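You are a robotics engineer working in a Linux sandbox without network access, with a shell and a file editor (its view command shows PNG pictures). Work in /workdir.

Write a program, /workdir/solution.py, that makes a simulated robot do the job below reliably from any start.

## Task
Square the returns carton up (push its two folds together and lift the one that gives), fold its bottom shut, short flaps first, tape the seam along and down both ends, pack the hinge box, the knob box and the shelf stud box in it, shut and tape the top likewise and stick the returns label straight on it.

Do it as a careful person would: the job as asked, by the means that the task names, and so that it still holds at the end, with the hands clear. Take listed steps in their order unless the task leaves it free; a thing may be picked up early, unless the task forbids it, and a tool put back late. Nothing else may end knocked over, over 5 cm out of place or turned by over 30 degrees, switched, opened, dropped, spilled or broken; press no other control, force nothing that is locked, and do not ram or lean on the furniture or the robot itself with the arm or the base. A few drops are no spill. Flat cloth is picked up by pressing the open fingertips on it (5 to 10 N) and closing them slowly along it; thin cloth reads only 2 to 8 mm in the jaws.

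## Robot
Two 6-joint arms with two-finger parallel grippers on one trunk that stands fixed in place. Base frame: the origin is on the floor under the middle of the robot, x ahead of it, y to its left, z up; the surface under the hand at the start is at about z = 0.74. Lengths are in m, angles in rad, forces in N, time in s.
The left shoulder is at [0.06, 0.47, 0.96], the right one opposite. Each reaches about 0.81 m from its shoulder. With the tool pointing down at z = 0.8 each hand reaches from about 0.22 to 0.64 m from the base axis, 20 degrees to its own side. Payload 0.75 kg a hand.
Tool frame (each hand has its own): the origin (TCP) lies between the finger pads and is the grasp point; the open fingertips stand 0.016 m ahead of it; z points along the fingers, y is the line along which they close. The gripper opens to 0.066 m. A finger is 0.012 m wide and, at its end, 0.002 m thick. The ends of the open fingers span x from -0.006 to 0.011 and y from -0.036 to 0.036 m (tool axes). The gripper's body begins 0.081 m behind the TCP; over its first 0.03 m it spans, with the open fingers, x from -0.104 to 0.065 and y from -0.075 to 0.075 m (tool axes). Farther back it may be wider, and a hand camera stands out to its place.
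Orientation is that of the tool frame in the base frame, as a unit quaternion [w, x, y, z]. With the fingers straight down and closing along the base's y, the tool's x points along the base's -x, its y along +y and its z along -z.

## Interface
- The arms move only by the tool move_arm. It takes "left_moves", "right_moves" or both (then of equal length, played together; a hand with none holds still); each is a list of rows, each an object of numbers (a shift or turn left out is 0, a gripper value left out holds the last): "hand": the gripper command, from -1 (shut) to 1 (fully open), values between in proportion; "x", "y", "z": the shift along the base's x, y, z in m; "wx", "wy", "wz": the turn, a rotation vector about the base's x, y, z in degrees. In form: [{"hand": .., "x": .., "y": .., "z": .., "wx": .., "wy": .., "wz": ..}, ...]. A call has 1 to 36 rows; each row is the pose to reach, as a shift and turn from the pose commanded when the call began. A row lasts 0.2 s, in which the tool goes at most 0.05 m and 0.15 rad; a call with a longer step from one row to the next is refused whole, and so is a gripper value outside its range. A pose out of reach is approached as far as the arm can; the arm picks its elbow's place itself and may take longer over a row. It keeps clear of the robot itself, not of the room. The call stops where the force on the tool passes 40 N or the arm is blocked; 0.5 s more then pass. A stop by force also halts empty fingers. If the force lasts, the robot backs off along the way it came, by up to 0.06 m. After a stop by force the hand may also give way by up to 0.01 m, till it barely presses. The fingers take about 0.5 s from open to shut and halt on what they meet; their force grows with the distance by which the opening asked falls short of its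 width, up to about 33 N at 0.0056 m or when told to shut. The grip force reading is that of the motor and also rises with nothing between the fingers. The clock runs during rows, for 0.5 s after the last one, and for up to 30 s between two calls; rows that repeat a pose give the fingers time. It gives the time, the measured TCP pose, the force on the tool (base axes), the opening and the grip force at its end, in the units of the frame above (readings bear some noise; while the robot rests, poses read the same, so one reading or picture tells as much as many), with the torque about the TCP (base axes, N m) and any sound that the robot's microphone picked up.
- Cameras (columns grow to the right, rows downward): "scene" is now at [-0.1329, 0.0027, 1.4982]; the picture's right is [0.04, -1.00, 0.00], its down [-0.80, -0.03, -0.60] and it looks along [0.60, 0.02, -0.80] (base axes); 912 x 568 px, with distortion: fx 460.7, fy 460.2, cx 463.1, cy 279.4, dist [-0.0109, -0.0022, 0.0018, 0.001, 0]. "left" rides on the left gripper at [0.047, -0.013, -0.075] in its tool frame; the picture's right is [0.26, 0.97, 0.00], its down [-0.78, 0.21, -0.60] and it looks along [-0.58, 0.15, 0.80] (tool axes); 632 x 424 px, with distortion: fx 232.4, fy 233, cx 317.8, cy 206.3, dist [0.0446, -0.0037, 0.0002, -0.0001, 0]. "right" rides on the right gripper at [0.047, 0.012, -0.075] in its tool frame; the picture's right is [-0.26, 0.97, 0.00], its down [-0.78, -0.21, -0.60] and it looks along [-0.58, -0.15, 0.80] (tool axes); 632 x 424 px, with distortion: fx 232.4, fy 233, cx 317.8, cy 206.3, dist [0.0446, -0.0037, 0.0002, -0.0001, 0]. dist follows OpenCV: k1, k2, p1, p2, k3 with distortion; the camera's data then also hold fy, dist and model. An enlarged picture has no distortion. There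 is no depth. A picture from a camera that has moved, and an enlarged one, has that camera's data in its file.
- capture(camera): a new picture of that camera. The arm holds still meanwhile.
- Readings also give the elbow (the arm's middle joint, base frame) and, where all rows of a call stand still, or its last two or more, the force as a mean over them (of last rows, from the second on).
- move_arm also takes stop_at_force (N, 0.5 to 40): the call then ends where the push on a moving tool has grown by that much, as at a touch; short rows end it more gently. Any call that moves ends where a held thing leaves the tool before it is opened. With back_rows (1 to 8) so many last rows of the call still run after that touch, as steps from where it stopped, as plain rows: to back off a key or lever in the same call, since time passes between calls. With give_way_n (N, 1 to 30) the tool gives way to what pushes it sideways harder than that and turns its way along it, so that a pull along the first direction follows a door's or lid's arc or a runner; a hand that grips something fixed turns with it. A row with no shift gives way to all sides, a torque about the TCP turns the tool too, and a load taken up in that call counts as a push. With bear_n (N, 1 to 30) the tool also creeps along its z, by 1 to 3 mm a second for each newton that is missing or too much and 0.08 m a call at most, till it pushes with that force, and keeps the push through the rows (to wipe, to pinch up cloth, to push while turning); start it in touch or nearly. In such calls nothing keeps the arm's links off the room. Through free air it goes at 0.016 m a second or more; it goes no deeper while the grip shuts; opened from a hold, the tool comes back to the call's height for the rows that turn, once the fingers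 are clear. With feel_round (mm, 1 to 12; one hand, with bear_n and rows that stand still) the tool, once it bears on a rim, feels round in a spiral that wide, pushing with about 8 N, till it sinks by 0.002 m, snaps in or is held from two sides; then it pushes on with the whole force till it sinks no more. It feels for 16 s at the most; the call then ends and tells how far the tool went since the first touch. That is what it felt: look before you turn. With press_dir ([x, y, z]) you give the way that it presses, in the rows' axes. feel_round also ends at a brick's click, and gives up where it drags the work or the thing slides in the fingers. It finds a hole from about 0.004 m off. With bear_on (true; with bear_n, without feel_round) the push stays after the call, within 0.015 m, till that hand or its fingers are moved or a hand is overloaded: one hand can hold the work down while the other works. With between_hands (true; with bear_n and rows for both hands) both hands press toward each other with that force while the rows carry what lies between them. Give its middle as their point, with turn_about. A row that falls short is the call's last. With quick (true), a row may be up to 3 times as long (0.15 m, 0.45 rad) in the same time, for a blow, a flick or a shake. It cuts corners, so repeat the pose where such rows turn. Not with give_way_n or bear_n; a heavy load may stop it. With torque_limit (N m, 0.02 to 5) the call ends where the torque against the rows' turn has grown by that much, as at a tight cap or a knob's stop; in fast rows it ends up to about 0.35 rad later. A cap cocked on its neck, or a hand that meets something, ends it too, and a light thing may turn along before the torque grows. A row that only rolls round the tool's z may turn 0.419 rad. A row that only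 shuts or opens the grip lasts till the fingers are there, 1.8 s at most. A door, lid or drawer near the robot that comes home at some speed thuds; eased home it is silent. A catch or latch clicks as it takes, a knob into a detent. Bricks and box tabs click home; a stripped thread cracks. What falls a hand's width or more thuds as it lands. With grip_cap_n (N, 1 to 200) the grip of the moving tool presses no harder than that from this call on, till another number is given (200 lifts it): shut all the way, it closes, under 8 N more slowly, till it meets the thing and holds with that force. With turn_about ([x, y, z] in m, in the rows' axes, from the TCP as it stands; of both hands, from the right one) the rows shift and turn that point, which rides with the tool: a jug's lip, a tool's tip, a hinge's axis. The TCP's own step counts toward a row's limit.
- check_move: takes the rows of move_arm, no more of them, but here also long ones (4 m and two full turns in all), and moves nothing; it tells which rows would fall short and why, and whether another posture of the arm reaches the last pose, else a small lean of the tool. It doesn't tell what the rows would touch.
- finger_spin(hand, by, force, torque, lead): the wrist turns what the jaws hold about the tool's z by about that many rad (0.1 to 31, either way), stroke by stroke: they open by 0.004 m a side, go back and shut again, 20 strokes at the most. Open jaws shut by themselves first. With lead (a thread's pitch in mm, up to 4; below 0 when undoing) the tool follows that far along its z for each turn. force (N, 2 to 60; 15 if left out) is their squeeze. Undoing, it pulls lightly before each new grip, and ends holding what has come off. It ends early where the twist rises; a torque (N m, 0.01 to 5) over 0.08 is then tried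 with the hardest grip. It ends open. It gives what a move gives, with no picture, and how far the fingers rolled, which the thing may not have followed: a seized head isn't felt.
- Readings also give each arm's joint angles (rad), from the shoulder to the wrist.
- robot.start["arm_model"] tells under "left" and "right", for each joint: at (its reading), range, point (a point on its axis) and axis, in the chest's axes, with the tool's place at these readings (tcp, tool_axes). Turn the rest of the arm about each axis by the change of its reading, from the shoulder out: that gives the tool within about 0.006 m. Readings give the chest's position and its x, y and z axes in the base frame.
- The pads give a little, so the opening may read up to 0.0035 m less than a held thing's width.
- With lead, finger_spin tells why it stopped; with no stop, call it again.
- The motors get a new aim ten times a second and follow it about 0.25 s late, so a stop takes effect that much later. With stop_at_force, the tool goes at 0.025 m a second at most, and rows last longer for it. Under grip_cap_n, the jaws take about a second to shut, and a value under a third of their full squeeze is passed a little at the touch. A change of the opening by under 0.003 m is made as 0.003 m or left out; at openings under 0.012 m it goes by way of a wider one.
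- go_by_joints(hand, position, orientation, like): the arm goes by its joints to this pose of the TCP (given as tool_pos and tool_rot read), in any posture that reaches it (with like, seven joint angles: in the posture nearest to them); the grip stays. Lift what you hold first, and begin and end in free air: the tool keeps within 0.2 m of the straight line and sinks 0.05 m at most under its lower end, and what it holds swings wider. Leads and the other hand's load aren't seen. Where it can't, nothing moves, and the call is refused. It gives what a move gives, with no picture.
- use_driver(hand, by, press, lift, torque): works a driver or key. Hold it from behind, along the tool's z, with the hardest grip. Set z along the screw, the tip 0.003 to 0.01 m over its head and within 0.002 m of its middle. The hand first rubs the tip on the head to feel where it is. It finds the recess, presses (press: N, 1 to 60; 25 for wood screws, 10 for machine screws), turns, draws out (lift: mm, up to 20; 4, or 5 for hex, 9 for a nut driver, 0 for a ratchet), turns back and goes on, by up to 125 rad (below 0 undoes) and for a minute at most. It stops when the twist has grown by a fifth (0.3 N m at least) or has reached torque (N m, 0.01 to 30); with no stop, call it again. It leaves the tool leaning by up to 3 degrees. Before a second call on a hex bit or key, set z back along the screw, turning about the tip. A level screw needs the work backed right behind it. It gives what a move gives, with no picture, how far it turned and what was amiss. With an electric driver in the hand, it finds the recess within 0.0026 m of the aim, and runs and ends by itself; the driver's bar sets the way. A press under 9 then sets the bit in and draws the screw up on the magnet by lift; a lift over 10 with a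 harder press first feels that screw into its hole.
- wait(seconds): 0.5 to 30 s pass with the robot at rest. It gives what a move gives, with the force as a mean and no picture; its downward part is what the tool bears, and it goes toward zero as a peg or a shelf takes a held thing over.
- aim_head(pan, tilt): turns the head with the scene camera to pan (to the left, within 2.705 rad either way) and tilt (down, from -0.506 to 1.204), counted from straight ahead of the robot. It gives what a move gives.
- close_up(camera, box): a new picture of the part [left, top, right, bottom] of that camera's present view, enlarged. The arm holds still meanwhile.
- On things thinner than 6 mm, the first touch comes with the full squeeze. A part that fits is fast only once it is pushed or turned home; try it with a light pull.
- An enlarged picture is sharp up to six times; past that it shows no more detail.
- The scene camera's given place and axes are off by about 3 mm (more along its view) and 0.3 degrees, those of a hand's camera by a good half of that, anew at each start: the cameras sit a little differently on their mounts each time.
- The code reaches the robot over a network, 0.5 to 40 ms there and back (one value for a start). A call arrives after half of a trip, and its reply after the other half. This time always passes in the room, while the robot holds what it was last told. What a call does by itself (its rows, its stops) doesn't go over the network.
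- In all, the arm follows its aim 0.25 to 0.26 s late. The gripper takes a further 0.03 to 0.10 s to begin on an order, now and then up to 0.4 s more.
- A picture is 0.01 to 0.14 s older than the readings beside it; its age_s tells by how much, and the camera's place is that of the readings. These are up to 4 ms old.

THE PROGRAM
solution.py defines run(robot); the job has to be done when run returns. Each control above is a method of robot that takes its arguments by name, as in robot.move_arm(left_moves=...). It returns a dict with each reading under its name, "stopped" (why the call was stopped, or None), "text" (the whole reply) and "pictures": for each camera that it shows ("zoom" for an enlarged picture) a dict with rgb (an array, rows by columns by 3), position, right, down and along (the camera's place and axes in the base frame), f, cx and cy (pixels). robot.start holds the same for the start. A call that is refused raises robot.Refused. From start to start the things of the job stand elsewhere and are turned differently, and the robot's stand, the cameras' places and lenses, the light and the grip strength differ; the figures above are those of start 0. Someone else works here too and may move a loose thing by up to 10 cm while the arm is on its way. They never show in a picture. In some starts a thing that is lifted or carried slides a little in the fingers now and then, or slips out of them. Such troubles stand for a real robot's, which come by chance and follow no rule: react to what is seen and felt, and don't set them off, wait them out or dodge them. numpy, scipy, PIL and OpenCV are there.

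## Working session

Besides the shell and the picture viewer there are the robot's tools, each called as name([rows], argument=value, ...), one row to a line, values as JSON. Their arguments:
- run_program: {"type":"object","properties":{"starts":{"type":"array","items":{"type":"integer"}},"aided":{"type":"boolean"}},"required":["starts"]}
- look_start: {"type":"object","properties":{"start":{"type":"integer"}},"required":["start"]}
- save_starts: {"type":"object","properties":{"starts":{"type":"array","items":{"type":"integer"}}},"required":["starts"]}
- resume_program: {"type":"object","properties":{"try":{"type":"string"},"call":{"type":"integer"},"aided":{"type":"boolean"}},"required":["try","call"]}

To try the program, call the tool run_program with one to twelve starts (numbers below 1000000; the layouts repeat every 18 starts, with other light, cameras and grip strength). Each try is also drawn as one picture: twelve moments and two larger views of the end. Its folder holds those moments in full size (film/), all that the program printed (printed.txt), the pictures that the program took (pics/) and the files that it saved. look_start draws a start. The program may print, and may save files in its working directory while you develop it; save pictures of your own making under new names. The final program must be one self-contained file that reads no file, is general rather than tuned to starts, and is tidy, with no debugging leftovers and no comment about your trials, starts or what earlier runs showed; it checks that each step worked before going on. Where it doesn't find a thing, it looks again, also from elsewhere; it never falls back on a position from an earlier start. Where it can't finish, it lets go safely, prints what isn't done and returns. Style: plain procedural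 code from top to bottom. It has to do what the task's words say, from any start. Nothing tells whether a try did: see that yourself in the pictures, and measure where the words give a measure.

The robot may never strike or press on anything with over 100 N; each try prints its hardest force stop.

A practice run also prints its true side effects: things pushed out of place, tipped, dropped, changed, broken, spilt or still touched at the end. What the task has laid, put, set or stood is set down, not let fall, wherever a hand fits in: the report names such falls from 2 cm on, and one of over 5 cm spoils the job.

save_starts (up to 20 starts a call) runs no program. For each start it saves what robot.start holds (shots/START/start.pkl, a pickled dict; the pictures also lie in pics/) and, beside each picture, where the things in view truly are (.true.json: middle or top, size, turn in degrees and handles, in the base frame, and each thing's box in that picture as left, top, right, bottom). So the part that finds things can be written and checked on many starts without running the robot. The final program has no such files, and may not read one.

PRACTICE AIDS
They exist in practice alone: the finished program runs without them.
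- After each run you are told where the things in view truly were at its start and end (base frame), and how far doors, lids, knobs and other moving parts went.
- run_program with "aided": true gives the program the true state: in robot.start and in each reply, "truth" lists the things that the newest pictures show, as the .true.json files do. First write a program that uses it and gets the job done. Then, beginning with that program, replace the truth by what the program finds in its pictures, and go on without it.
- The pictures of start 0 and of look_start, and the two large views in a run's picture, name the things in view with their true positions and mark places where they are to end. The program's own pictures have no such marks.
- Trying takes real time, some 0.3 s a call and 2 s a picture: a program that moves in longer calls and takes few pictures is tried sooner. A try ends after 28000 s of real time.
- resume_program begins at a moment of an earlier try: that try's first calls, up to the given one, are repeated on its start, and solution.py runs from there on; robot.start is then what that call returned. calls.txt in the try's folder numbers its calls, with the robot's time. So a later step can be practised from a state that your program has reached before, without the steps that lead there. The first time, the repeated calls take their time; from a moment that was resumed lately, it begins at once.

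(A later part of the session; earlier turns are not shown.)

```bash
cd /workdir; ls runs/165_start112; ls runs/165_start112/pics | tail -22; tail -5 runs/165_start112/calls.txt; cat src/f_boxes.py src/j_pack.py; cat dev/harness.py
```

```text
calls.txt
film
film.png
pics
printed.txt
solution.py
839_zoom.json
839_zoom.png
843_zoom.json
843_zoom.png
847_zoom.json
847_zoom.png
850_left.json
850_left.png
852_left.json
852_left.png
861_zoom.json
861_zoom.png
865_left.json
865_left.png
867_left.json
867_left.png
877_zoom.json
877_zoom.png
881_left.json
881_left.png
883_left.json
883_left.png
835 938.5 s move_arm
836 940.0 s move_arm
837 941.1 s move_arm
838 942.2 s move_arm
839 945.1 s move_arm


# --------------------------------------------------------------- the boxes


def astride(centre, yaw, grasp, above, grip):
    """Fingers astride a box in a grasp: by how much they are turned from its length, their lean, and how far they hold back."""
    turned, lean, back = grasp
    return on_box(centre - heading(yaw + 180 * round(turned / 180)) * back, heading(yaw + turned), lean, above, grip)


def box_grasp(hand, centre, yaw, blocks, grasps=NEAT_GRASPS):
    """The margin of the best grasp on a box, and that grasp."""
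    room, best = easiest(hand, [[astride(centre, yaw, grasp, above, 1) for above in (0, 0.06)] for grasp in grasps], blocks, 0.012)
    return room, grasps[best]


def rough_grasps(name):
    """A narrow box may be taken askew; it turns straight between the fingers."""
    askew = min(1100 * (0.063 - BOXES[name][2]), 25)
    return [(end + askew * k, lean, 0.02 * abs(k) or back) for k in (0, 0.6, -0.6, 1, -1) for back in (0, 0.025)[:2 - bool(k)]
            for lean in (16, 28, 40, 50) for end in (0, 180)]


def take_box(hand, name, grasp):
    """Picks a box up, aiming by the hand's own camera."""
    centre, yaw = S[name]
    _, length, width, height = BOXES[name]
    travel(**{hand: astride(centre, yaw, grasp, 0.06, 1)})
    for above in (0.04, None):
        found = find_box(look(hand), name)
        require(found and np.linalg.norm(found[0] - centre) < 0.03, 'the %s is not under the hand' % name)
        centre, yaw = found[0], yaw + wrap(found[1] - yaw, 180)
        if above:
            move(**{hand: astride(centre, yaw, grasp, above, 1)})
            settle([hand])
    move(**{hand: astride(centre, yaw, grasp, 0.033, 1)}, speed=0.06)
    require(lower(hand, astride(centre, yaw, grasp, 0, 1)), 'a finger has landed on or beside the ' + name)
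    grip([hand], -1, 15)
    require(0.022 < opening(hand) < 0.06, 'the fingers have missed the ' + name)
    p, R, _ = measured(hand)
    S['load'][hand] = (cuboid(centre, turn(Z, yaw + grasp[0]), vec(length, width, height)) - p) @ R
    S['busy'][hand], S['taken at'] = name, aim(hand)
    del S['blocks'][name]
    require(move(**{hand: raised(hand, aim(hand), 0.05)}, speed=0.12), 'the %s has slipped' % name)


def set_down(hand, pose):
    """Lowers the held box from just above the pose until it stands, and opens the fingers a little."""
    name = S['busy'][hand]
    move(**{hand: shifted(pose, Z * 0.016)}, speed=0.1)
    settle([hand])
    for _ in range(12):
        if measured(hand)[0][2] < pose[0][2] - 0.005 or force(hand)[2] > 8:
            break
        nudge([hand], -Z * 0.004, speed=0.05)
    require(opening(hand) > 0.022, 'the %s has slipped' % name)
    require(measured(hand)[0][2] < pose[0][2] + 0.014, 'the %s has landed on something' % name)
    grip([hand], jaws(opening(hand) + 0.012))
    S['busy'][hand], S['load'][hand] = None, ()


def put_box_back(hand):
    travel(**{hand: shifted(S['taken at'], Z * 0.05)}, exact=False)
    set_down(hand, S['taken at'])


def leeway(name, spots, yaw):
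    """How well a box could stay at each spot: clear of the work, in the left hand's reach for packing, and in sight.

    Of the spots that are in the way, those are better from which the left hand can take it on.
    """
    blocks = obstacles(name, 'carton') + [block(*S['packing place'], 0.24, 0.3, 0.9)]
    reach = np.max([ease('left', [astride(0 * Z, yaw, grasp, above, 1) for above in (0, 0.06)], blocks, spots)
                    for grasp in NEAT_GRASPS], axis=0)
    apart = clearance(S['work room'], [box_block(name, 0 * Z, yaw)], -spots)
    hidden = clearance(np.outer((0.02, 0.06, 0.11), (-0.75, -0.38, 1)) + Z * 0.77, blocks, spots) < 0.01
    return np.minimum(reach - 0.006, apart - 0.015) - 0.006 * hidden + 2 * np.minimum(reach - 0.015, 0) * (apart < 0.015)


def parking_place(hand, name, grasp):
    """The best place at which this hand can put a box down: its leeway, the middle and the box's heading."""
    spots = np.array([(x, y, 0) for x in np.arange(S['near edge'] + 0.05, 0.6, 0.02)
                      for y in np.arange(-0.16, S['left edge'] - 0.05, 0.02)])
    blocks, best = obstacles(name), (-1, None)
    for yaw in range(-150, 181, 30):
        room = np.minimum(ease(hand, [astride(0 * Z, yaw, (0, *grasp[1:]), above, 1) for above in (0, 0.06)], blocks, spots),
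                          clearance(np.array(footprint(yaw, 0.06, 0.05)), blocks, spots))
        free = spots[room > 0.006]
        if len(free):
            later = leeway(name, free, yaw)
            scores = (np.minimum(later, 0.02) + 0.5 * np.minimum(room[room > 0.006], 0.02)
                      - 0.01 * np.linalg.norm(free - S[name][0] * FLAT, axis=1) + 0.01 * free[:, 1])
            k = scores.argmax()
            best = max(best, (scores[k], (later[k], free[k], yaw)), key=lambda found: found[0])
    return best[1]


def slide(hand, name, start, by, depth, least):
    """Moves a thing with a fingertip that is pressed on its top by depth. False if the margin is under least."""
    ways = [[dragging(hand, start + shift, lean, swerve) for shift in (Z * 0.03, 0 * Z, by)]
            for lean in (15, 28, 40, 50) for swerve in (0, 35, -35, 70, -70)]
    room, best = easiest(hand, ways, obstacles(name), 0.015)
    if room > least:
        travel(**{hand: ways[best][0]})
        require(press([hand], depth), 'the fingertip has missed the ' + name)
        nudge([hand], by + unit(by) * 0.008, speed=0.04)
        nudge([hand], Z * 0.05)
        stand_clear([hand])
    return room > least


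def drag_box(name, takers, least):
    """Slides a box, with a fingertip on its top, to where one of these hands can grasp it easily. False if it cannot."""
    centre, yaw = S[name]
    top, blocks = at_height(centre, TABLE + BOXES[name][3]), obstacles(name)
    body = footprint(yaw, BOXES[name][1] / 2, BOXES[name][2] / 2) + centre * FLAT
    for by in (heading(a) * far for far in (0.04, 0.07, 0.11) for a in range(180, 540, 30)):
        if (clearance(body, blocks, np.outer((0.4, 0.7, 1), by)).min() > 0.003 and centre[0] + by[0] > S['near edge'] + 0.04
                and max(box_grasp(hand, centre + by, yaw, blocks, rough_grasps(name)[:16])[0] for hand in takers) > 0.0075 + least / 2):
            if any(slide(hand, name, top, by, 0.007, least) for hand in HANDS):
                return True
    return False


def carry_box(name, hand, grasp, now):
    """Carries a box to the best place within this hand's reach. False if its leeway there is hardly more than now."""
    centre, place = S[name][0], parking_place(hand, name, grasp)
    if not place or place[0] < now + 0.006 or place[0] < 0 and np.linalg.norm(place[1] - centre * FLAT) < 0.035:
        return False
    take_box(hand, name, grasp)
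    pose = astride(*place[1:], (0, *grasp[1:]), 0, None)
    travel(**{hand: shifted(pose, Z * 0.05)}, exact=False)
    set_down(hand, pose)
    S[name] = at_height(place[1], centre[2]), place[2]
    S['blocks'][name] = [box_block(name, *S[name])]
    move(**{hand: raised(hand, aim(hand), 0.06)})
    stand_clear([hand])
    return True


def shift_box(name):
    """Moves a box one step toward a place where it may stay. False if no hand can bring it to a better one.

    The worse it lies, the less margin the hand is allowed.
    """
    centre, yaw = see_box(name)
    now, room, grasp = leeway(name, (centre * FLAT)[None], yaw)[0], {}, {}
    for hand in HANDS:
        room[hand], grasp[hand] = box_grasp(hand, centre, yaw, obstacles(name), rough_grasps(name))
    cramped = [hand for hand in HANDS if room[hand] < 0.01]
    moved = any(carry_box(name, hand, grasp[hand], now) for hand in HANDS if hand not in cramped)
    for least in MARGINS[:1 + int(max(-now, 0) / 0.02)]:
        moved = (moved or cramped and drag_box(name, cramped, least)
                 or any(carry_box(name, hand, grasp[hand], now) for hand in cramped if room[hand] > least / 2 - 0.006))
    return bool(moved and see_box(name))


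def clear_boxes(least=0.0):
    """Moves the boxes that have less leeway than this, those first that are easiest to take."""
    settled = []
    for name in BOXES:
        see_box(name)
    for _ in range(10):
        names = [name for name in BOXES if name not in settled and leeway(name, (S[name][0] * FLAT)[None], S[name][1])[0] < least]
        if names:
            name = max(names, key=lambda name: box_grasp('left', *S[name], obstacles(name), rough_grasps(name)[:8])[0])
            settled = [] if persist(shift_box, name) else settled + [name]


# ---------------------------------------------------------------- packing

def turn_over():
    """Lifts the carton between the hands, rolls it upright and sets it down where it is to be packed."""
    if S['carton'][0][2] == BOTTOM_UP:
        goal, goal_yaw, _ = choose(to_pack, SEAM_YAWS, S['carton'][0], obstacles('carton'))
        O, yaw = arrange(to_lift, [goal_yaw])
        way = flipping(O, yaw, goal + TOP, goal_yaw, -0.016)
        approach(*rolling_over(O, yaw, 180, 0.03, -10))
        require(move_both(way[:1], speed=0.04), 'the hands have caught on the carton')
        require(move_both(way[1:-2], speed=0.08, spin=29), 'the carton has caught on something')
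        S['flaps'] = 0, 0
        note_carton(goal + TOP, goal_yaw, standing_panels(UPRIGHT, 0, 0, 0, 90, 0, 0, 0, 0))
        if move_both(way[-2:-1], speed=0.07):
            move_both(way[-1:], speed=0.04)
        require(move_both(releasing(*S['carton']), speed=0.08), 'a hand has caught on something')
    O, yaw = see_standing()
    if len(find_tape(look_close(O + Z * 0.1, 0.26), at_height(O, BOTTOM_UP), yaw)[0]) < 4:
        S['carton'], S['flaps'] = (at_height(O, BOTTOM_UP), yaw), (90, 90)
        raise RuntimeError('the carton has not turned over')


def pack_box(name, along, above):
    see_box(name)
    for _ in range(3):
        if box_grasp('left', *S[name], obstacles(name))[0] > 0.002 or not shift_box(name):
            break
    take_box('left', name, box_grasp('left', *S[name], obstacles(name))[1])
    O, yaw = see_standing()
    way = entering(O, yaw)
    travel(left=way[0])
    require(move(left=way[1:] + [in_carton(O, yaw, along / 2, 0.085)], speed=0.12), 'the %s has slipped' % name)
    settle(['left'])
    move(left=in_carton(O, yaw, along, 0.045 + above / 2), speed=0.08)
    settle(['left'])
    set_down('left', in_carton(O, yaw, along, above))
    move(left=[in_carton(O, yaw, along, 0.045 + above / 2), in_carton(O, yaw, along / 2, 0.085)], speed=0.14)
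    shows = box_inside(look('left'), name, O, yaw)
    move(left=way[::-1], speed=0.14)
    require(shows > 0.06, 'the %s is not in the carton' % name)


# ---- development harness ----
import pickle as _pk, base64 as _b64, zlib as _zl, time as _tm, traceback as _tb
np.set_printoptions(precision=3, suppress=True, linewidth=200)
T = {}; _LOG = {}; _PICS = []; V = {'n': _BASE, 'verbose': 0, 'keep': 0}
class _Spy:
    def __init__(s, robot): s._r = robot; s.start = robot.start; s.Refused = robot.Refused
    def __getattr__(s, name):
        f = getattr(s._r, name)
        def g(**kw):
            r = f(**kw); V['n'] += 1; V['last'] = r
            if 'truth' in r:
                T.clear(); T.update({t['name']: t for t in r['truth']}); old = V.setdefault('all', {})
                for k, t in T.items():
                    if k in old and 'centre' in t and ('box' in k or 'gun' in k or 'feeder' in k or k == 'returns carton') and 'left_tool_pos' in r:
                        d = vec(*t['centre']) - old[k]['centre']; near = min(np.linalg.norm(vec(*r[h + '_tool_pos']) - old[k]['centre']) for h in HANDS)
                        if np.linalg.norm(d) > 0.012 and abs(d[2]) < 0.004 and not any(S.get('busy', {}).values()) and (k != 'returns carton' or near > 0.2) and V.get('seen', {}).get(k, 0) > V['n'] - 8 and not ('box' in k and t['centre'][2] > 0.7605):
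                            print('   MOVED #%d' % V['n'], k, np.round(d * 1000), '%.0f' % wrap(t['yaw'] - old[k]['yaw']), 'hand %.2f' % near)
                    V.setdefault('seen', {})[k] = V['n']
                old.update(T)
            if name in ('capture', 'close_up') and V['keep']:
                _PICS.append((V['n'], {k: (cv2.imencode('.jpg', v, [1, 97])[1] if k == 'rgb' else v) for k, v in list(r['pictures'].values())[0].items()}, dict(T), {k: v for k, v in S.items() if k in ('carton', 'flaps', 'scene wood', 'left wood', 'right wood', 'gun in hand', 'eye offsets', 'joint offsets', 'command', 'trim', 'near edge', 'left edge')}, {k: v for k, v in S['reading'].items() if k not in ('pictures', 'truth')}))
            if r.get('sound') and 'none' not in str(r['sound']).lower(): print('   SOUND #%d' % V['n'], r['sound'])
            if name == 'move_arm':
                if r['stopped']: print('   STOP #%d' % V['n'], r['stopped'])
                for line in r['text'].split('\n'):
                    if 'short by' in line: print('   SHORT #%d' % V['n'], line[:260])
                if V['verbose']: S['reading'] = r; V['show'] = 1
            return r
        return g
def hands(tag=''):
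    r = S['reading']; s = '   %s #%d' % (tag, V['n'])
    for h in HANDS: s += ' %s%s lag%s F%s o%.0f' % (h[0], measured(h)[0], np.round(lag(h) * 1000).astype(int), np.round(r[h + '_contact_force']).astype(int), opening(h) * 1000)
    print(s)
def true_carton():
    c = T.get('returns carton'); w = [(k, T['returns carton %s wall' % k]) for k in ('left', 'right', 'back') if 'returns carton %s wall' % k in T]
    if not c or not w: return None
    th = 180 - w[0][1]['now'] if w[0][0] == 'back' else w[0][1]['now']
    u = heading(c['yaw']); t = unit(-vec(*w[0][1]['axis'])); u = unit(u - t * (u @ t)); n = np.cross(u, t)
    return vec(*c['centre']) + 0.00175 * n + 0.075 * (cos(th) * u + sin(th) * n), bearing(u), t, th
def cs():
    c = true_carton()
    s = 'O%s y%.1f t%s th%.1f ' % (c[0], c[1], np.round(c[2], 1), c[3]) if c else ' '.join('w%.1f' % f['now'] for k, f in T.items() if 'left wall' in k) + ' '
    for k, f in sorted(T.items()):
        if 'flap' in k and abs(f['now']) > 3: s += '%s=%.0f ' % (''.join(w[0] for w in k.split()[2:4]), f['now'])
    return s
def brief():
    c = true_carton(); O, yaw = S['carton']
    return ('C%s %.0f' % (np.round((c[0] - O) @ turn(Z, yaw) * 1000).astype(int), wrap(c[1] - yaw, 180)) if c else '') + cs().split(']')[-1]
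def mark(tag=''):
    d = {k: v for k, v in S.items() if k != 'robot' and not k.endswith(' view')}
    d['reading'] = {k: v for k, v in S['reading'].items() if k not in ('pictures', 'truth')}
    if 'scene view' in S: d['scene view'] = {k: (v.shape if k == 'rgb' else v) for k, v in S['scene view'].items() if k == 'rgb' or np.size(v) < 10}
    _LOG[V['n']] = _pk.dumps(d); print('MARK %d %s t=%.0f real=%.0f %s' % (V['n'], tag, S['reading']['t'], _tm.time() - V['t0'], cs()))
def _after(name, report):
    if name not in globals(): return
    f = globals()[name]
    def g(*a, **k):
        r = f(*a, **k)
        try: report(r, *a, **k)
        except Exception as e: print('   (monitor %s: %r)' % (name, e))
        return r
    g.__name__ = name; globals()[name] = g
def _err(name, c, yaw, off=0):
    t = T.get(name)
    return '%s %.0f' % (c[:2], yaw) + (' err %s %.1f' % (np.round((c[:2] - t['centre'][:2]) * 1000), wrap(yaw - t['yaw'] - off, 180)) if t else ' no truth')
def _carton_report(r, *a, **k):
    c = true_carton(); O, yaw = S['carton']
    print('   carton #%d %s %.1f %s m%.2f' % (V['n'], O[:2], yaw, np.round(r), V.get('match', 0)), 'err %s %.1f' % (np.round((O - c[0])[:2] * 1000), wrap(yaw - c[1], 180)) if c else '', cs().split(']')[-1])
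def _move_report(r, *a, **k):
    if V.pop('show', 0): hands(brief() if V['verbose'] > 1 else '')
    for h in HANDS:
        q = S['reading'][h + '_joint angles']
        if (q[5] < -0.05) != V.get('back' + h, False): V['back' + h] = q[5] < -0.05; print('   wrist', h, 'bent back' if q[5] < -0.05 else 'usual', '#%d' % V['n'])
_after('move', _move_report)
_after('find_carton', lambda r, *a, **k: V.update(match=r[1]))
_after('see_carton', _carton_report)
_after('see_box', lambda r, name: print('   %s #%d' % (name, V['n']), _err(name, *r)))
_after('see_label', lambda r: print('   label', _err('returns label', *S['label'], 90)))
_after('see_gun', lambda r: print('   gun', _err('blue tape gun', vec(*r[:2]), r[2]), r[3]))
_after('choose', lambda r, needs, *a: V.get('quiet') or print('   choose', needs.__qualname__.split('.')[0], r[0][:2], r[1], '%.0f' % (r[2] * 1000)))
_after('take_box', lambda r, hand, name, grasp: (hands('took %s %s' % (name, np.round(grasp, 2))), name in T and print('      box-tip', np.round(measured(hand)[1].T @ (T[name]['centre'] - measured(hand)[0] - measured(hand)[1] @ TIP) * 1000), T[name]['tilt'])))
_after('find_tape', lambda r, *a: print('   tape #%d' % V['n'], ''.join('.' if any(abs(g - a) < 0.001 for g in r[0]) else '#' for a in np.linspace(-0.099, 0.099, 10)), 'near wall', r[1]))
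def _gun_report(r, *a, **k):
    o, ih = gun_in_hand(); d = np.degrees(turn_between(np.diag([-1.0, 1, -1]), ih)); print('   sight #%d roller' % V['n'], np.round((roller_in_hand() - vec(-0.1955, -0.033, -0.013)) * 1000), 'turn', np.round(d))
_after('sight_gun', _gun_report)
def roller(tag=''):
    O, yaw = S['carton']; B = turn(Z, yaw); print('   %s #%d roller %s lag %s F%s o%.0f' % (tag, V['n'], np.round((roller_point() - lid(O)) @ B * 1000), np.round(lag('right') @ B * 1000), np.round(S['reading']['right_contact_force'] @ B), opening('right') * 1000))
def true_gun():
    from scipy.optimize import least_squares
    g = T['blue tape gun']; c = vec(*g['centre']); d = c - g['handles'][0]; R0 = measured('right')[1] @ gun_in_hand()[1]
    def f(v):
        R = Rotation.from_rotvec(v).as_matrix() @ R0
        return np.r_[(R @ vec(0.093, 0.0175, 0) - d) / 0.0007, (np.degrees(np.arccos(R[2, 2])) - g['tilt']) / 0.4, wrap(bearing(R[:, 0]) - g['yaw']) / 0.4 * np.hypot(R[0, 0], R[1, 0]), v * 8]
    R = Rotation.from_rotvec(least_squares(f, vec(.01, .01, .01)).x).as_matrix() @ R0
    return c + R @ ROLLER, R
def truly(tag=''):
    c = true_carton(); s = ''
    if c and 'blue tape gun' in T:
        B = turn(Z, wrap(c[1], 180)); P, R = true_gun(); s = 'TRUE %s t%.0f sw%.0f' % (np.round((P - lid(c[0])) @ B * 1000), np.degrees(np.arctan2(-R[2, 0], (R[:, 0] @ B)[0])), np.degrees(np.arcsin((R[:, 0] @ B)[1]))) + ' C%s %.0f' % (np.round((c[0] - S['carton'][0]) @ B * 1000)[:2], wrap(c[1] - S['carton'][1], 180))
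    O, yaw = S['carton']; B = turn(Z, yaw)
    print('   %s #%d %s lag%s F%s M%.2f o%.1f %s' % (tag, V['n'], np.round((roller_point() - lid(O)) @ B * 1000).astype(int), np.round(lag('right') @ B * 1000).astype(int), np.round(S['reading']['right_contact_force'] @ B).astype(int), S['reading']['right_ft_torque'] @ B[:, 1], opening('right') * 1000, s))
_after('carry_gun', lambda r, *a, **k: V.get('roll') and truly())

_after('tape_wall', lambda r: print('   wall done'))
_after('fold_short', lambda r: V.update(packed=1))
def _label_report(r, pic, pose, top):
    t = T.get('returns label'); s = 'none'
    if r:
        A = pose[1] @ r[1]; s = 'end%s askew %.1f -> centre%s yaw %.1f' % (np.round(r[0] * 1000), np.degrees(np.arctan2(r[1][0, 2], r[1][2, 2])), pose[0] + pose[1] @ r[0] + A[:, 2] * 0.048, bearing(A[:, 2]))
    print('   held label #%d' % V['n'], s, t and ('true', vec(*t['centre']), round(wrap(t['yaw'] + 90, 180), 1), t.get('tilt')))
_after('find_held_label', _label_report)
_after('calibrate', lambda r: print('   calibration eye', np.round(S['eye offsets'][:3] * 1000), np.round(np.degrees(S['eye offsets'][3:]), 1), *[np.round(np.degrees(S['joint offsets'][h]), 1) for h in HANDS]))
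def _gunfind_report(r, pic):
    if pic['f'] < 300 and pic['rgb'].shape[0] == 424: print('   gun by hand', r and _err('blue tape gun', vec(*r[:2]), r[2]))
_after('find_gun', _gunfind_report)
_after('flap_raised', lambda r, *a: print('   raised flap', r, cs().split(']')[-1]))
_plan = plan_work
def plan_work(): V['quiet'] = 1; _plan(); V['quiet'] = 0
for _n in _TRACE.split(): _after(_n, lambda r, *a, _n=_n, **k: mark(_n))
def blank(): call('close_up', camera='scene', box=[0, 0, 64, 40])
def peek(size=0.4, point=None): look_close(S['carton'][0] + Z * 0.03 if point is None else point, size)
_run = run
def run(robot):
    import sys
    spy = _Spy(robot); V['t0'] = _tm.time(); out = sys.stdout; sys.stdout = open('log.txt', 'w', buffering=1)
    try:
        if not _STATE and not _PLAN: V['keep'] = V['roll'] = 1; return _run(spy)
        if _STATE:
            r = robot.start; key = np.r_[r['left_tool_pos'], r['right_tool_pos'], r['t'] / 1000]
            V['n'], key0, state = min(_STATE, key=lambda s: np.linalg.norm(key - s[1])); V['base'] = V['n']
            if np.linalg.norm(key - key0) > 0.006: print('   REPLAY DIFFERS', np.round(key - key0, 3))
            S.update(_pk.loads(_zl.decompress(_b64.b64decode(state)))); S['robot'] = spy
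            T.update({t['name']: t for t in r.get('truth', [])})
            S['scene view']['rgb'] = np.zeros(S['scene view']['rgb'], np.uint8)
        else: start_up(spy)
        exec(_PLAN, globals())
    except Exception: print(''.join(_tb.format_exc().splitlines(True)[-9:])); hands('at error'); mark('error')
    finally:
        _pk.dump(_LOG, open('states.pkl', 'wb'))
        if _PICS: _pk.dump(_PICS, open('pics.pkl', 'wb'))
        sys.stdout.close(); sys.stdout = out; lines = open('log.txt').read().split('\n')
        print('\n'.join(l[:150] for l in lines if l.startswith(('Try', 'Stop', 'The', '   STOP', '   MOVED', '   REPLAY')) or 'Error' in l)[-700:])
        blank()
def gunpose(*a, **k):
    g = T.get('blue tape gun'); g and print('      gun', g['centre'], g['yaw'], g['tilt'])
_approach = approach
def approach(*a, **k):
    before = true_carton()
    try: return _approach(*a, **k)
    except RuntimeError:
        c = true_carton(); print('   approach #%d: truly' % V['n'], before and before[:2], '->', c and c[:2], 'seen', S['carton'], 'm%.2f' % V.get('match', 0)); raise
_after('stroke', lambda r, *a: print('   stroke ->', S['carton'][0][:2], round(S['carton'][1])))

def tips(tag=''):
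    c = true_carton(); O, yaw = S['carton']; yt = yaw + wrap(c[1] - yaw, 180); B = turn(Z, yt); s = ''
    for h in HANDS:
        p, R, _ = measured(h); s += ' %s%s g%s F%s' % (h[0], np.round((p + R @ TIP - c[0]) @ B * 1000).astype(int), np.round(lag(h) @ B * 1000).astype(int), np.round(force(h) @ B).astype(int))
    s = '%s C%s %.0f %s%s' % (tag, np.round((c[0] - O) @ B * 1000).astype(int)[:2], yt - yaw, ' '.join('%s=%.0f' % (k.split()[2][0], f['now']) for k, f in sorted(T.items()) if ('top flap' if O[2] == UPRIGHT else 'bottom flap') in k), s)
    print(' '.join(s.split()).replace('[ ', '['))
def inside():
    c = true_carton(); O, yaw = S['carton']; yt = yaw + wrap(c[1] - yaw, 180); B = turn(Z, yt)
    print('   inside', *['%s%s %.0f t%.0f' % (k[0], np.round((T[k]['centre'] - at_height(c[0], TABLE)) @ B * 1000).astype(int), wrap(T[k]['yaw'] - yt - 90, 180), T[k].get('tilt', 0)) for k in BOXES if k in T and np.linalg.norm(T[k]['centre'] - c[0]) < 0.13])
_after('pack_box', lambda r, *a: inside())
def lab(*a,**k):
    t=T.get("returns label"); c=true_carton(); O,yaw=(c[0],wrap(c[1],180)) if c else S["carton"]
    t and print("   label at", np.round((vec(*t["centre"])-lid(O))@turn(Z,yaw)*1000), round(t["yaw"]+90-yaw), t["tilt"], t["foot_top_z"])
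_after('find_laid_label', lambda r, *a: (print('   stuck', r and (np.round((r[0] - lid(S['carton'][0])) @ turn(Z, S['carton'][1]) * 1000), round(r[1] - S['carton'][1], 1))), lab()))
_after('follow_carton', lambda r: _carton_report([]))
def ingun(tag=''):
    peek(0.3, measured('right')[0])
    if 'blue tape gun' not in T: return print('   ingun o%.1f' % (opening('right') * 1000))
    P, R = true_gun(); c = P - R @ ROLLER; p, H, _ = measured('right')
    print('   ingun o%.1f g%.0f' % (opening('right') * 1000, S['reading']['right_grip_force']), np.round((p - c) @ R * 1000), np.round(np.degrees(turn_between(GUN_AS_TAKEN[1], H.T @ R))))
_after('grip_gun', lambda r, gun, pose: print('   gripped o%.1f miss%s lag%.0f F%.0f' % (opening('right') * 1000, np.round((measured('right')[0] - pose[0]) @ pose[1] * 1000).astype(int), lag('right')[2] * 1000, force('right')[2])))
_after('box_inside', lambda r, pic, name, *a: print('   box inside', name, '%.2f' % r))
def droptest():
    rng = np.random.default_rng(int(S['reading']['t'] * 10)); mark('before drop test'); V['roll'] = 0
    persist(take_gun)
    way = route('right', taping(*S['carton'], 0.07, 0.075)); k = rng.integers(1, len(way))
    drive({'right': way[:k + 1]}, 0.24, 42); grip(['right'], 1); grip(['right'], -1); let_go(['right']); look(); print('The drop test', k, len(way)); gunpose()
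    try: persist(lambda: (take_gun(), put_gun_back()), hands=['right']); print('The gun is back')
    except RuntimeError as e: print('The gun is lost:', e)
def foldrep():
    def rep(r,*a,**k):
        if "F0" not in V: return
        F,yaw=V["F0"]; B=turn(Z,yaw); s=""
        for h in HANDS:
            p,R,_=measured(h); s+=" %s%s g%s F%s"%(h[0],np.round((p+R@TIP-F)@B*1000).astype(int)[::2],np.round(lag(h)@B*1000).astype(int)[::2],np.round(force(h)@B).astype(int)[::2])
        c=true_carton(); s+=" C%s th%.0f"%(np.round((c[0]-F)@B*1000).astype(int)[::2],c[3]) if c else ""
        print("#%d"%V["n"]," ".join(s.split()).replace("[ ","["))
    _after("move",rep); _after("approach",lambda r,*a,**k: V.update(F0=S["carton"])); _after("close_in",lambda r,*a: print("closed in")); V["keep"]=1
```

```bash
cd /workdir && python3 -c "
import cv2,numpy as np,glob
d='runs/165_start112/pics/'
fs=sorted(glob.glob(d+'*.png'))[-18:]
print([f.split('/')[-1] for f in fs])
ims=[]
for f in fs:
    if 'left' in f or f==fs[-3]:
        a=cv2.resize(cv2.imread(f),(474,318));cv2.putText(a,f.split('/')[-1],(4,14),0,0.5,(0,0,255),1);ims.append(a)
while len(ims)%3: ims.append(ims[0]*0)
cv2.imwrite('m.png',np.vstack([np.hstack(ims[i:i+3]) for i in range(0,len(ims),3)]))"; tail -75 runs/165_start112/calls.txt | tr '\n' ';' | sed 's/ s move_arm//g'
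```

```text
['811_zoom.png', '812_zoom.png', '816_zoom.png', '826_zoom.png', '830_zoom.png', '837_zoom.png', '838_zoom.png', '839_zoom.png', '843_zoom.png', '847_zoom.png', '850_left.png', '852_left.png', '861_zoom.png', '865_left.png', '867_left.png', '877_zoom.png', '881_left.png', '883_left.png']
765 849.6;766 850.4;767 850.4 s close_up;768 851.3;769 852.0;770 852.7;771 853.4;772 854.1;773 854.8;774 856.1;775 857.5;776 857.5 s close_up;777 864.4;778 865.3;779 866.0;780 866.0 s close_up;781 867.7;782 875.4;783 877.1;784 879.6;785 880.9;786 884.1;787 884.1 s close_up;788 884.2 s close_up;789 884.2 s close_up;790 886.2;791 887.0;792 887.7;793 887.7 s close_up;794 890.9;795 893.4 s wait;796 895.1;797 895.1 s close_up;798 898.6;799 899.3;800 899.3 s capture;801 900.0;802 900.0 s capture;803 900.8;804 902.8 s wait;805 904.3;806 905.8;807 906.9;808 908.0;809 911.7;810 911.7 s close_up;811 914.6;812 915.4;813 916.1;814 916.1 s capture;815 916.8;816 916.8 s capture;817 917.5;818 918.3;819 919.0;820 921.0 s wait;821 922.5;822 924.0;823 925.1;824 926.2;825 929.1;826 929.1 s close_up;827 932.0;828 932.8;829 933.5;830 933.5 s capture;831 934.2;832 934.2 s capture;833 935.0;834 937.0 s wait;835 938.5;836 940.0;837 941.1;838 942.2;839 945.1;
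```

View /workdir/m.png

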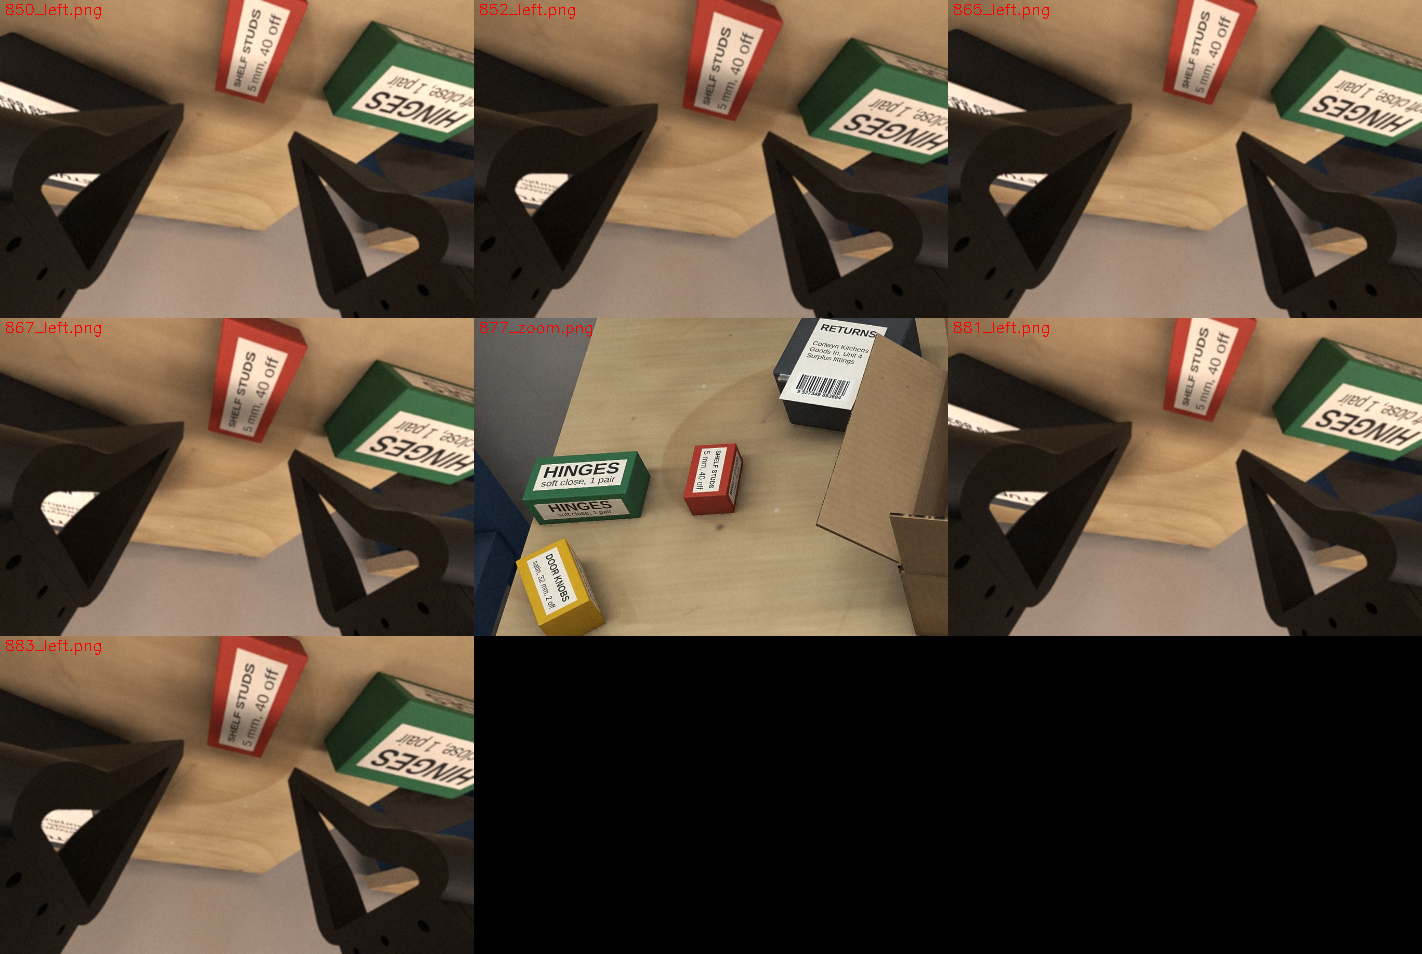

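```bash
cd /workdir && python3 -c "
import cv2,numpy as np,glob
d='runs/165_start110/pics/'
fs=sorted(glob.glob(d+'*.png'),key=lambda f:int(f.split('/')[-1].split('_')[0]))[-9:]
print([f.split('/')[-1] for f in fs])
ims=[]
for f in fs:
        a=cv2.resize(cv2.imread(f),(474,318));cv2.putText(a,f.split('/')[-1],(4,14),0,0.5,(0,0,255),1);ims.append(a)
while len(ims)%3: ims.append(ims[0]*0)
cv2.imwrite('m.png',np.vstack([np.hstack(ims[i:i+3]) for i in range(0,len(ims),3)]))"; tail -75 runs/165_start110/calls.txt | tr '\n' ';' | sed 's/ s move_arm//g'; sed -n 60,200p src/h_tape.py
./b.sh 'V["keep"]=1; get_bearings()
_low=lower
def lower(*a,**k):
    hands("pre"); V["verbose"]=1; r=_low(*a,**k); V["verbose"]=0; print("   lower",r,a[1][0]); return r
clear_boxes(); mark("cleared")
for name in BOXES:
    see_box(name); V["verbose"]=1
    try: take_box("left",name,box_grasp("left",*S[name],obstacles(name))[1]); put_box_back("left")
    except RuntimeError as e: print("Trying",e)
    V["verbose"]=0; let_go(); see_box(name)
for k in range(2):
    V["verbose"]=1
    try: take_gun(); put_gun_back()
    except RuntimeError as e: print("Trying",e); let_go()'
```

```text
['1187_zoom.png', '1188_zoom.png', '1225_zoom.png', '1227_zoom.png', '1231_right.png', '1237_zoom.png', '1241_right.png', '1248_zoom.png', '1252_right.png']
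1127 1268.9;1128 1269.7;1129 1270.4;1130 1270.4 s close_up;1131 1270.5 s close_up;1132 1271.3;1133 1272.0;1134 1272.8;1135 1273.5;1136 1274.2;1137 1275.0;1138 1275.7;1139 1276.4;1140 1277.1;1141 1277.9;1142 1278.6;1143 1279.3;1144 1280.1;1145 1280.9;1146 1281.6;1147 1282.4;1148 1283.1;1149 1283.8;1150 1284.6;1151 1285.3;1152 1286.0;1153 1287.8;1154 1288.5;1155 1290.0;1156 1290.8;1157 1291.5;1158 1292.3;1159 1294.3 s wait;1160 1295.5;1161 1299.1;1162 1299.8;1163 1306.2;1164 1307.9;1165 1308.8;1166 1311.2;1167 1311.2 s close_up;1168 1312.2;1169 1312.2 s close_up;1170 1314.7;1171 1315.4;1172 1316.1;1173 1316.1 s capture;1174 1317.2;1175 1318.9;1176 1320.0;1177 1322.4;1178 1323.3;1179 1323.3 s close_up;1180 1325.8;1181 1326.5;1182 1327.3;1183 1327.3 s capture;1184 1328.3;1185 1330.3 s wait;1186 1332.1;1187 1333.2;1188 1335.5;1189 1336.5;1190 1336.5 s close_up;1191 1339.0;1192 1339.9;1193 1340.6;1194 1340.6 s capture;1195 1341.7;1196 1343.7 s wait;1197 1345.2;1198 1347.0;1199 1348.5;1200 1349.6;1201 1353.6;    """Lifts the gun by the end of its handle, so that it swings down, and lays it hub up. False if the hand has no room."""
    ways = [hanging(gun, (*GUN_YARD[:2], yaw, 1), side, lean) for yaw in (15, 35, -10) for lean in (0, 20, -20) for side in (1, -1)]
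    room, best = easiest('right', ways, obstacles('gun'))
    if room < -0.005:
        return False
    way = ways[best]
    grip_gun(gun, way[0])
    S['busy']['right'] = 'hanging gun'
    carry_gun(way[1:3], speed=0.1)
    S['load']['right'] = (drum(-Z * 0.17, 0.07, 0.26) @ way[2][1])
    travel(right=way[3])
    for pose in way[4:]:
        carry_gun(pose, speed=0.07)
        require(lag('right')[2] > -0.02, 'the tape gun does not lie down')
    grip(['right'], 0.6)
    S['busy']['right'], S['load']['right'] = None, ()
    nudge(['right'], Z * 0.08)
    return True


def ready_gun():
    """Finds the gun and, if it has fallen badly, lays it ready. Where somebody else has moved it, that is its place."""
    stand_clear(['right'])
    before, gun = S['tape gun'], see_gun()
    if 'gun home' not in S or not S['gun astray'] and not same_lie(before, gun, 0.02, 9):
        S['gun home'] = gun
    for _ in range(7):
        if gun[3] != 1 or not same_lie(gun, S['gun home'], 0.03, 24) and gun_way(gun)[0] < 0:
            S['gun astray'] = True
            if not (hang_gun(gun) if abs(gun[3]) == 1 else tow_gun(gun)):
                drag_gun(gun)
            stand_clear(['right'])
            gun = see_gun()
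    require(gun[3] == 1, 'the tape gun does not turn over')
    return gun


def take_gun():
    S['gun in hand'] = GUN_AS_TAKEN
    gun = ready_gun()
    way = gun_way(gun)[1]
    grip_gun(gun, way[0])
    S['busy']['right'], S['load']['right'], S['gun astray'] = 'tape gun', gun_load(), True
    carry_gun(way[1:], spin=24)


def put_gun_back():
    for again in (False, True, True):
        if again:
            take_gun()
        S['gun in hand'] = GUN_AS_TAKEN
        way = gun_way(S['gun home'])[1]
        travel(right=way[-1])
        carry_gun([shifted(pose, Z * 0.002) for pose in way[-2::-1]], speed=0.08, spin=24)
        grip(['right'], 0.4)
        S['busy']['right'], S['load']['right'] = None, ()
        nudge(['right'], Z * 0.08)
        stand_clear(['right'])
        S['gun astray'] = not same_lie(see_gun(), S['gun home'], 0.03, 20)
        if not S['gun astray']:
            return
    raise RuntimeError('the tape gun is not back in its place')
built
```

View /workdir/m.png

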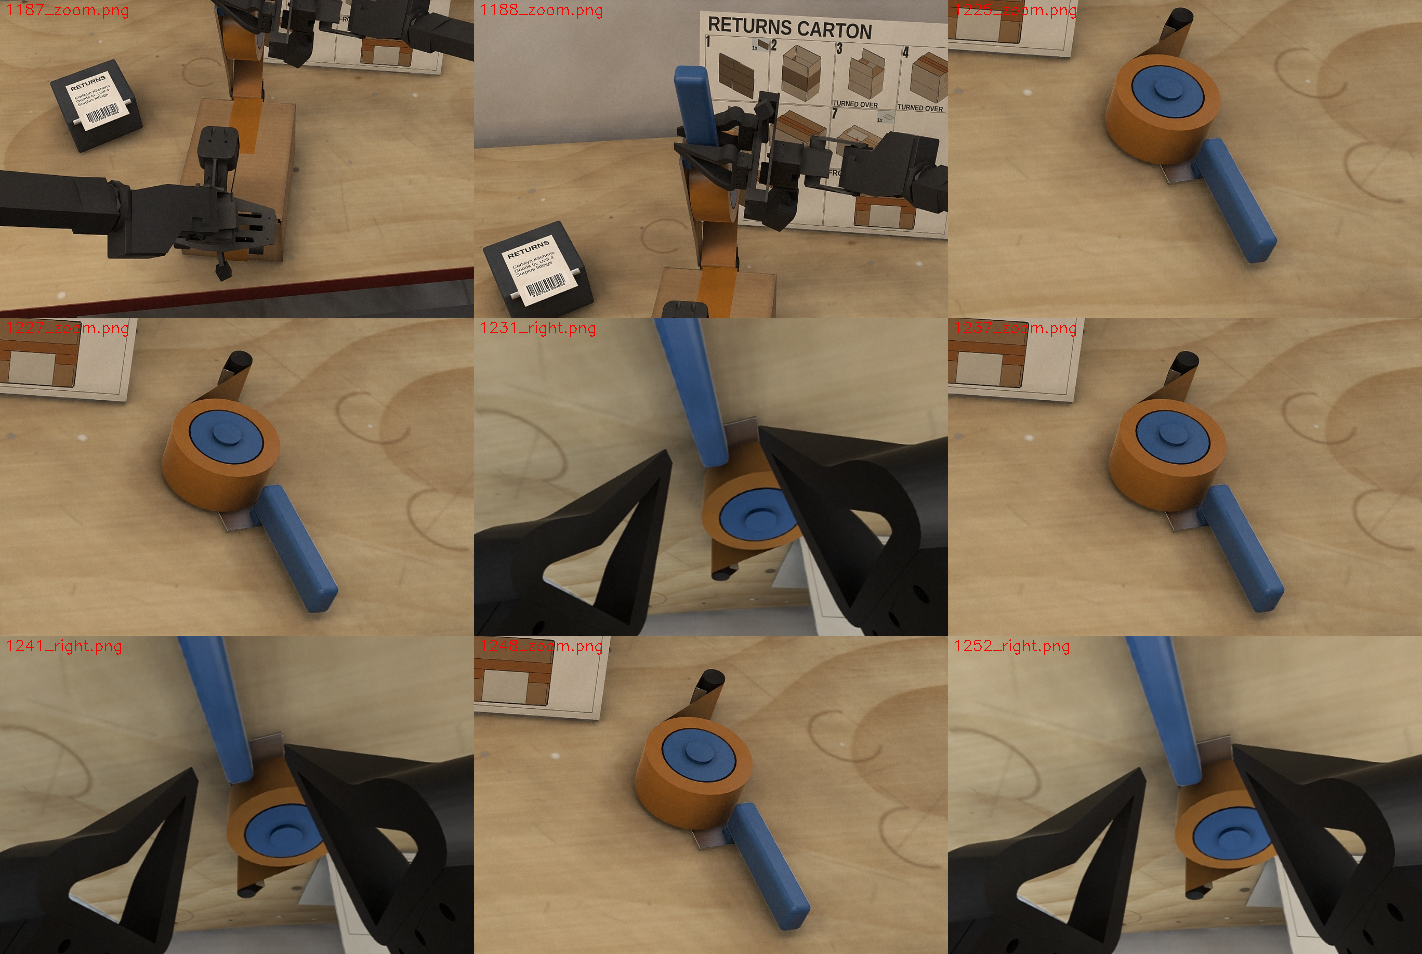

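run_program(starts=[112,110], aided=true)

```text
start 112: the program ran to its end; ended at 411 s after 360 calls; force stops 0; side effects: none; picture: runs/166_start112/film.png
truly, at the start (base frame, m): returns carton middle [0.434, -0.154, 0.742], turned -91.0 degrees; hinge box middle [0.503, 0.21, 0.759], turned -86.0 degrees; returns carton inside top [0.389, -0.153, 0.818], turned -91.0 degrees; knob box middle [0.385, 0.104, 0.759], turned 10.0 degrees; shelf stud box middle [0.616, 0.061, 0.754], turned -178.0 degrees; returns label middle [0.605, 0.189, 0.815], turned -106.0 degrees; returns carton left bottom flap middle [0.349, -0.117, 0.748], turned to 0.0 degrees (shut 90.0, open 0.0); returns carton front bottom flap middle [0.345, -0.152, 0.742], turned to 0.0 degrees (shut 90.0, open 0.0); returns carton left wall middle [0.434, -0.118, 0.748], turned to 2.0 degrees (shut 90.0, open 0.0); returns carton back bottom flap middle [0.343, -0.302, 0.751], turned to 0.0 degrees (shut 90.0, open 0.0); label feeder middle [0.63, 0.182, 0.777], turned -106.0 degrees; returns carton back wall middle [0.432, -0.303, 0.751], turned to 178.0 degrees (shut 90.0, open 0.0); returns carton left top flap middle [0.519, -0.12, 0.748], turned to 0.0 degrees (shut 90.0, open 0.0); returns carton front top flap middle [0.523, -0.155, 0.742], turned to 0.0 degrees (shut 90.0, open 0.0); returns carton back top flap middle [0.52, -0.305, 0.751], turned to 0.0 degrees (shut 90.0, open 0.0)
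truly, at the end (base frame, m): hinge box middle [0.465, 0.384, 0.759], turned -120.0 degrees; returns carton inside top [0.389, -0.153, 0.818], turned -91.0 degrees; knob box middle [0.401, 0.443, 0.759], turned -149.0 degrees; shelf stud box middle [0.617, 0.06, 0.754], turned -178.0 degrees; returns label middle [0.601, 0.218, 0.815], turned -123.0 degrees; blue tape gun middle [0.516, -0.518, 0.769], turned 8.0 degrees; returns carton right wall middle [0.431, -0.339, 0.744], turned to 2.0 degrees (shut 90.0, open 0.0); returns carton back bottom flap middle [0.343, -0.302, 0.751], turned to 0.0 degrees (shut 90.0, open 0.0)
truly, parts that move: returns carton left bottom flap turns from 90 (shut) to 0 (open) degrees: 0 at the start, 0 to 0 on the way, 0 at the end; returns carton front bottom flap turns from 90 (shut) to 0 (open) degrees: 0 at the start, 0 to 0 on the way, 0 at the end; returns carton left wall turns from 90 (shut) to 0 (open) degrees: 2 at the start, 2 to 2 on the way, 2 at the end; returns carton back bottom flap turns from 90 (shut) to 0 (open) degrees: 0 at the start, 0 to 0 on the way, 0 at the end; returns carton back wall turns from 90 (shut) to 0 (open) degrees: 178 at the start, 178 to 178 on the way, 178 at the end; returns carton left top flap turns from 90 (shut) to 0 (open) degrees: 0 at the start, 0 to 0 on the way, 0 at the end; returns carton front top flap turns from 90 (shut) to 0 (open) degrees: 0 at the start, 0 to 0 on the way, 0 at the end; returns carton back top flap turns from 90 (shut) to 0 (open) degrees: 0 at the start, 0 to 0 on the way, 0 at the end
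   MOVED #259 hinge box [-57. -38.   0.] 0 hand 0.07
Trying the hinge box is not under the hand
Trying a finger has landed on or beside the shelf stud box

start 110: the program ran to its end; ended at 314 s after 282 calls; force stops 0; side effects: none; picture: runs/166_start110/film.png
truly, at the start (base frame, m): hinge box middle [0.424, 0.277, 0.759], turned 153.0 degrees; returns carton inside top [0.437, -0.077, 0.818], turned -95.0 degrees; knob box middle [0.405, 0.121, 0.759], turned -10.0 degrees; shelf stud box middle [0.553, 0.091, 0.754], turned 23.0 degrees; returns label middle [0.602, 0.258, 0.815], turned -66.0 degrees; returns carton front bottom flap middle [0.393, -0.074, 0.742], turned to 0.0 degrees (shut 90.0, open 0.0); returns carton left bottom flap middle [0.4, -0.039, 0.748], turned to 0.0 degrees (shut 90.0, open 0.0); returns carton back bottom flap middle [0.381, -0.223, 0.751], turned to 0.0 degrees (shut 90.0, open 0.0); returns carton left wall middle [0.485, -0.046, 0.748], turned to 2.0 degrees (shut 90.0, open 0.0); returns carton back wall middle [0.47, -0.23, 0.751], turned to 178.0 degrees (shut 90.0, open 0.0); returns carton left top flap middle [0.569, -0.053, 0.748], turned to 0.0 degrees (shut 90.0, open 0.0); returns carton front top flap middle [0.57, -0.088, 0.742], turned to 0.0 degrees (shut 90.0, open 0.0); returns carton back top flap middle [0.558, -0.238, 0.751], turned to 0.0 degrees (shut 90.0, open 0.0); label feeder middle [0.626, 0.269, 0.777], turned -66.0 degrees; blue tape gun middle [0.493, -0.453, 0.769], turned 4.0 degrees
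truly, at the end (base frame, m): hinge box middle [0.418, 0.498, 0.759], turned 32.0 degrees; returns carton inside top [0.437, -0.077, 0.818], turned -95.0 degrees; knob box middle [0.4, 0.358, 0.759], turned -148.0 degrees; shelf stud box middle [0.554, 0.494, 0.754], turned -119.0 degrees; returns label middle [0.602, 0.258, 0.815], turned -66.0 degrees; blue tape gun middle [0.494, -0.453, 0.769], turned 6.0 degrees
truly, parts that move: returns carton front bottom flap turns from 90 (shut) to 0 (open) degrees: 0 at the start, 0 to 0 on the way, 0 at the end; returns carton left bottom flap turns from 90 (shut) to 0 (open) degrees: 0 at the start, 0 to 0 on the way, 0 at the end; returns carton back bottom flap turns from 90 (shut) to 0 (open) degrees: 0 at the start, 0 to 0 on the way, 0 at the end; returns carton left wall turns from 90 (shut) to 0 (open) degrees: 2 at the start, 2 to 2 on the way, 2 at the end; returns carton back wall turns from 90 (shut) to 0 (open) degrees: 178 at the start, 178 to 178 on the way, 178 at the end; returns carton left top flap turns from 90 (shut) to 0 (open) degrees: 0 at the start, 0 to 0 on the way, 0 at the end; returns carton front top flap turns from 90 (shut) to 0 (open) degrees: 0 at the start, 0 to 0 on the way, 0 at the end; returns carton back top flap turns from 90 (shut) to 0 (open) degrees: 0 at the start, 0 to 0 on the way, 0 at the end
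   MOVED #251 blue tape gun [-1. 13.  0.] 1 hand 0.05
```

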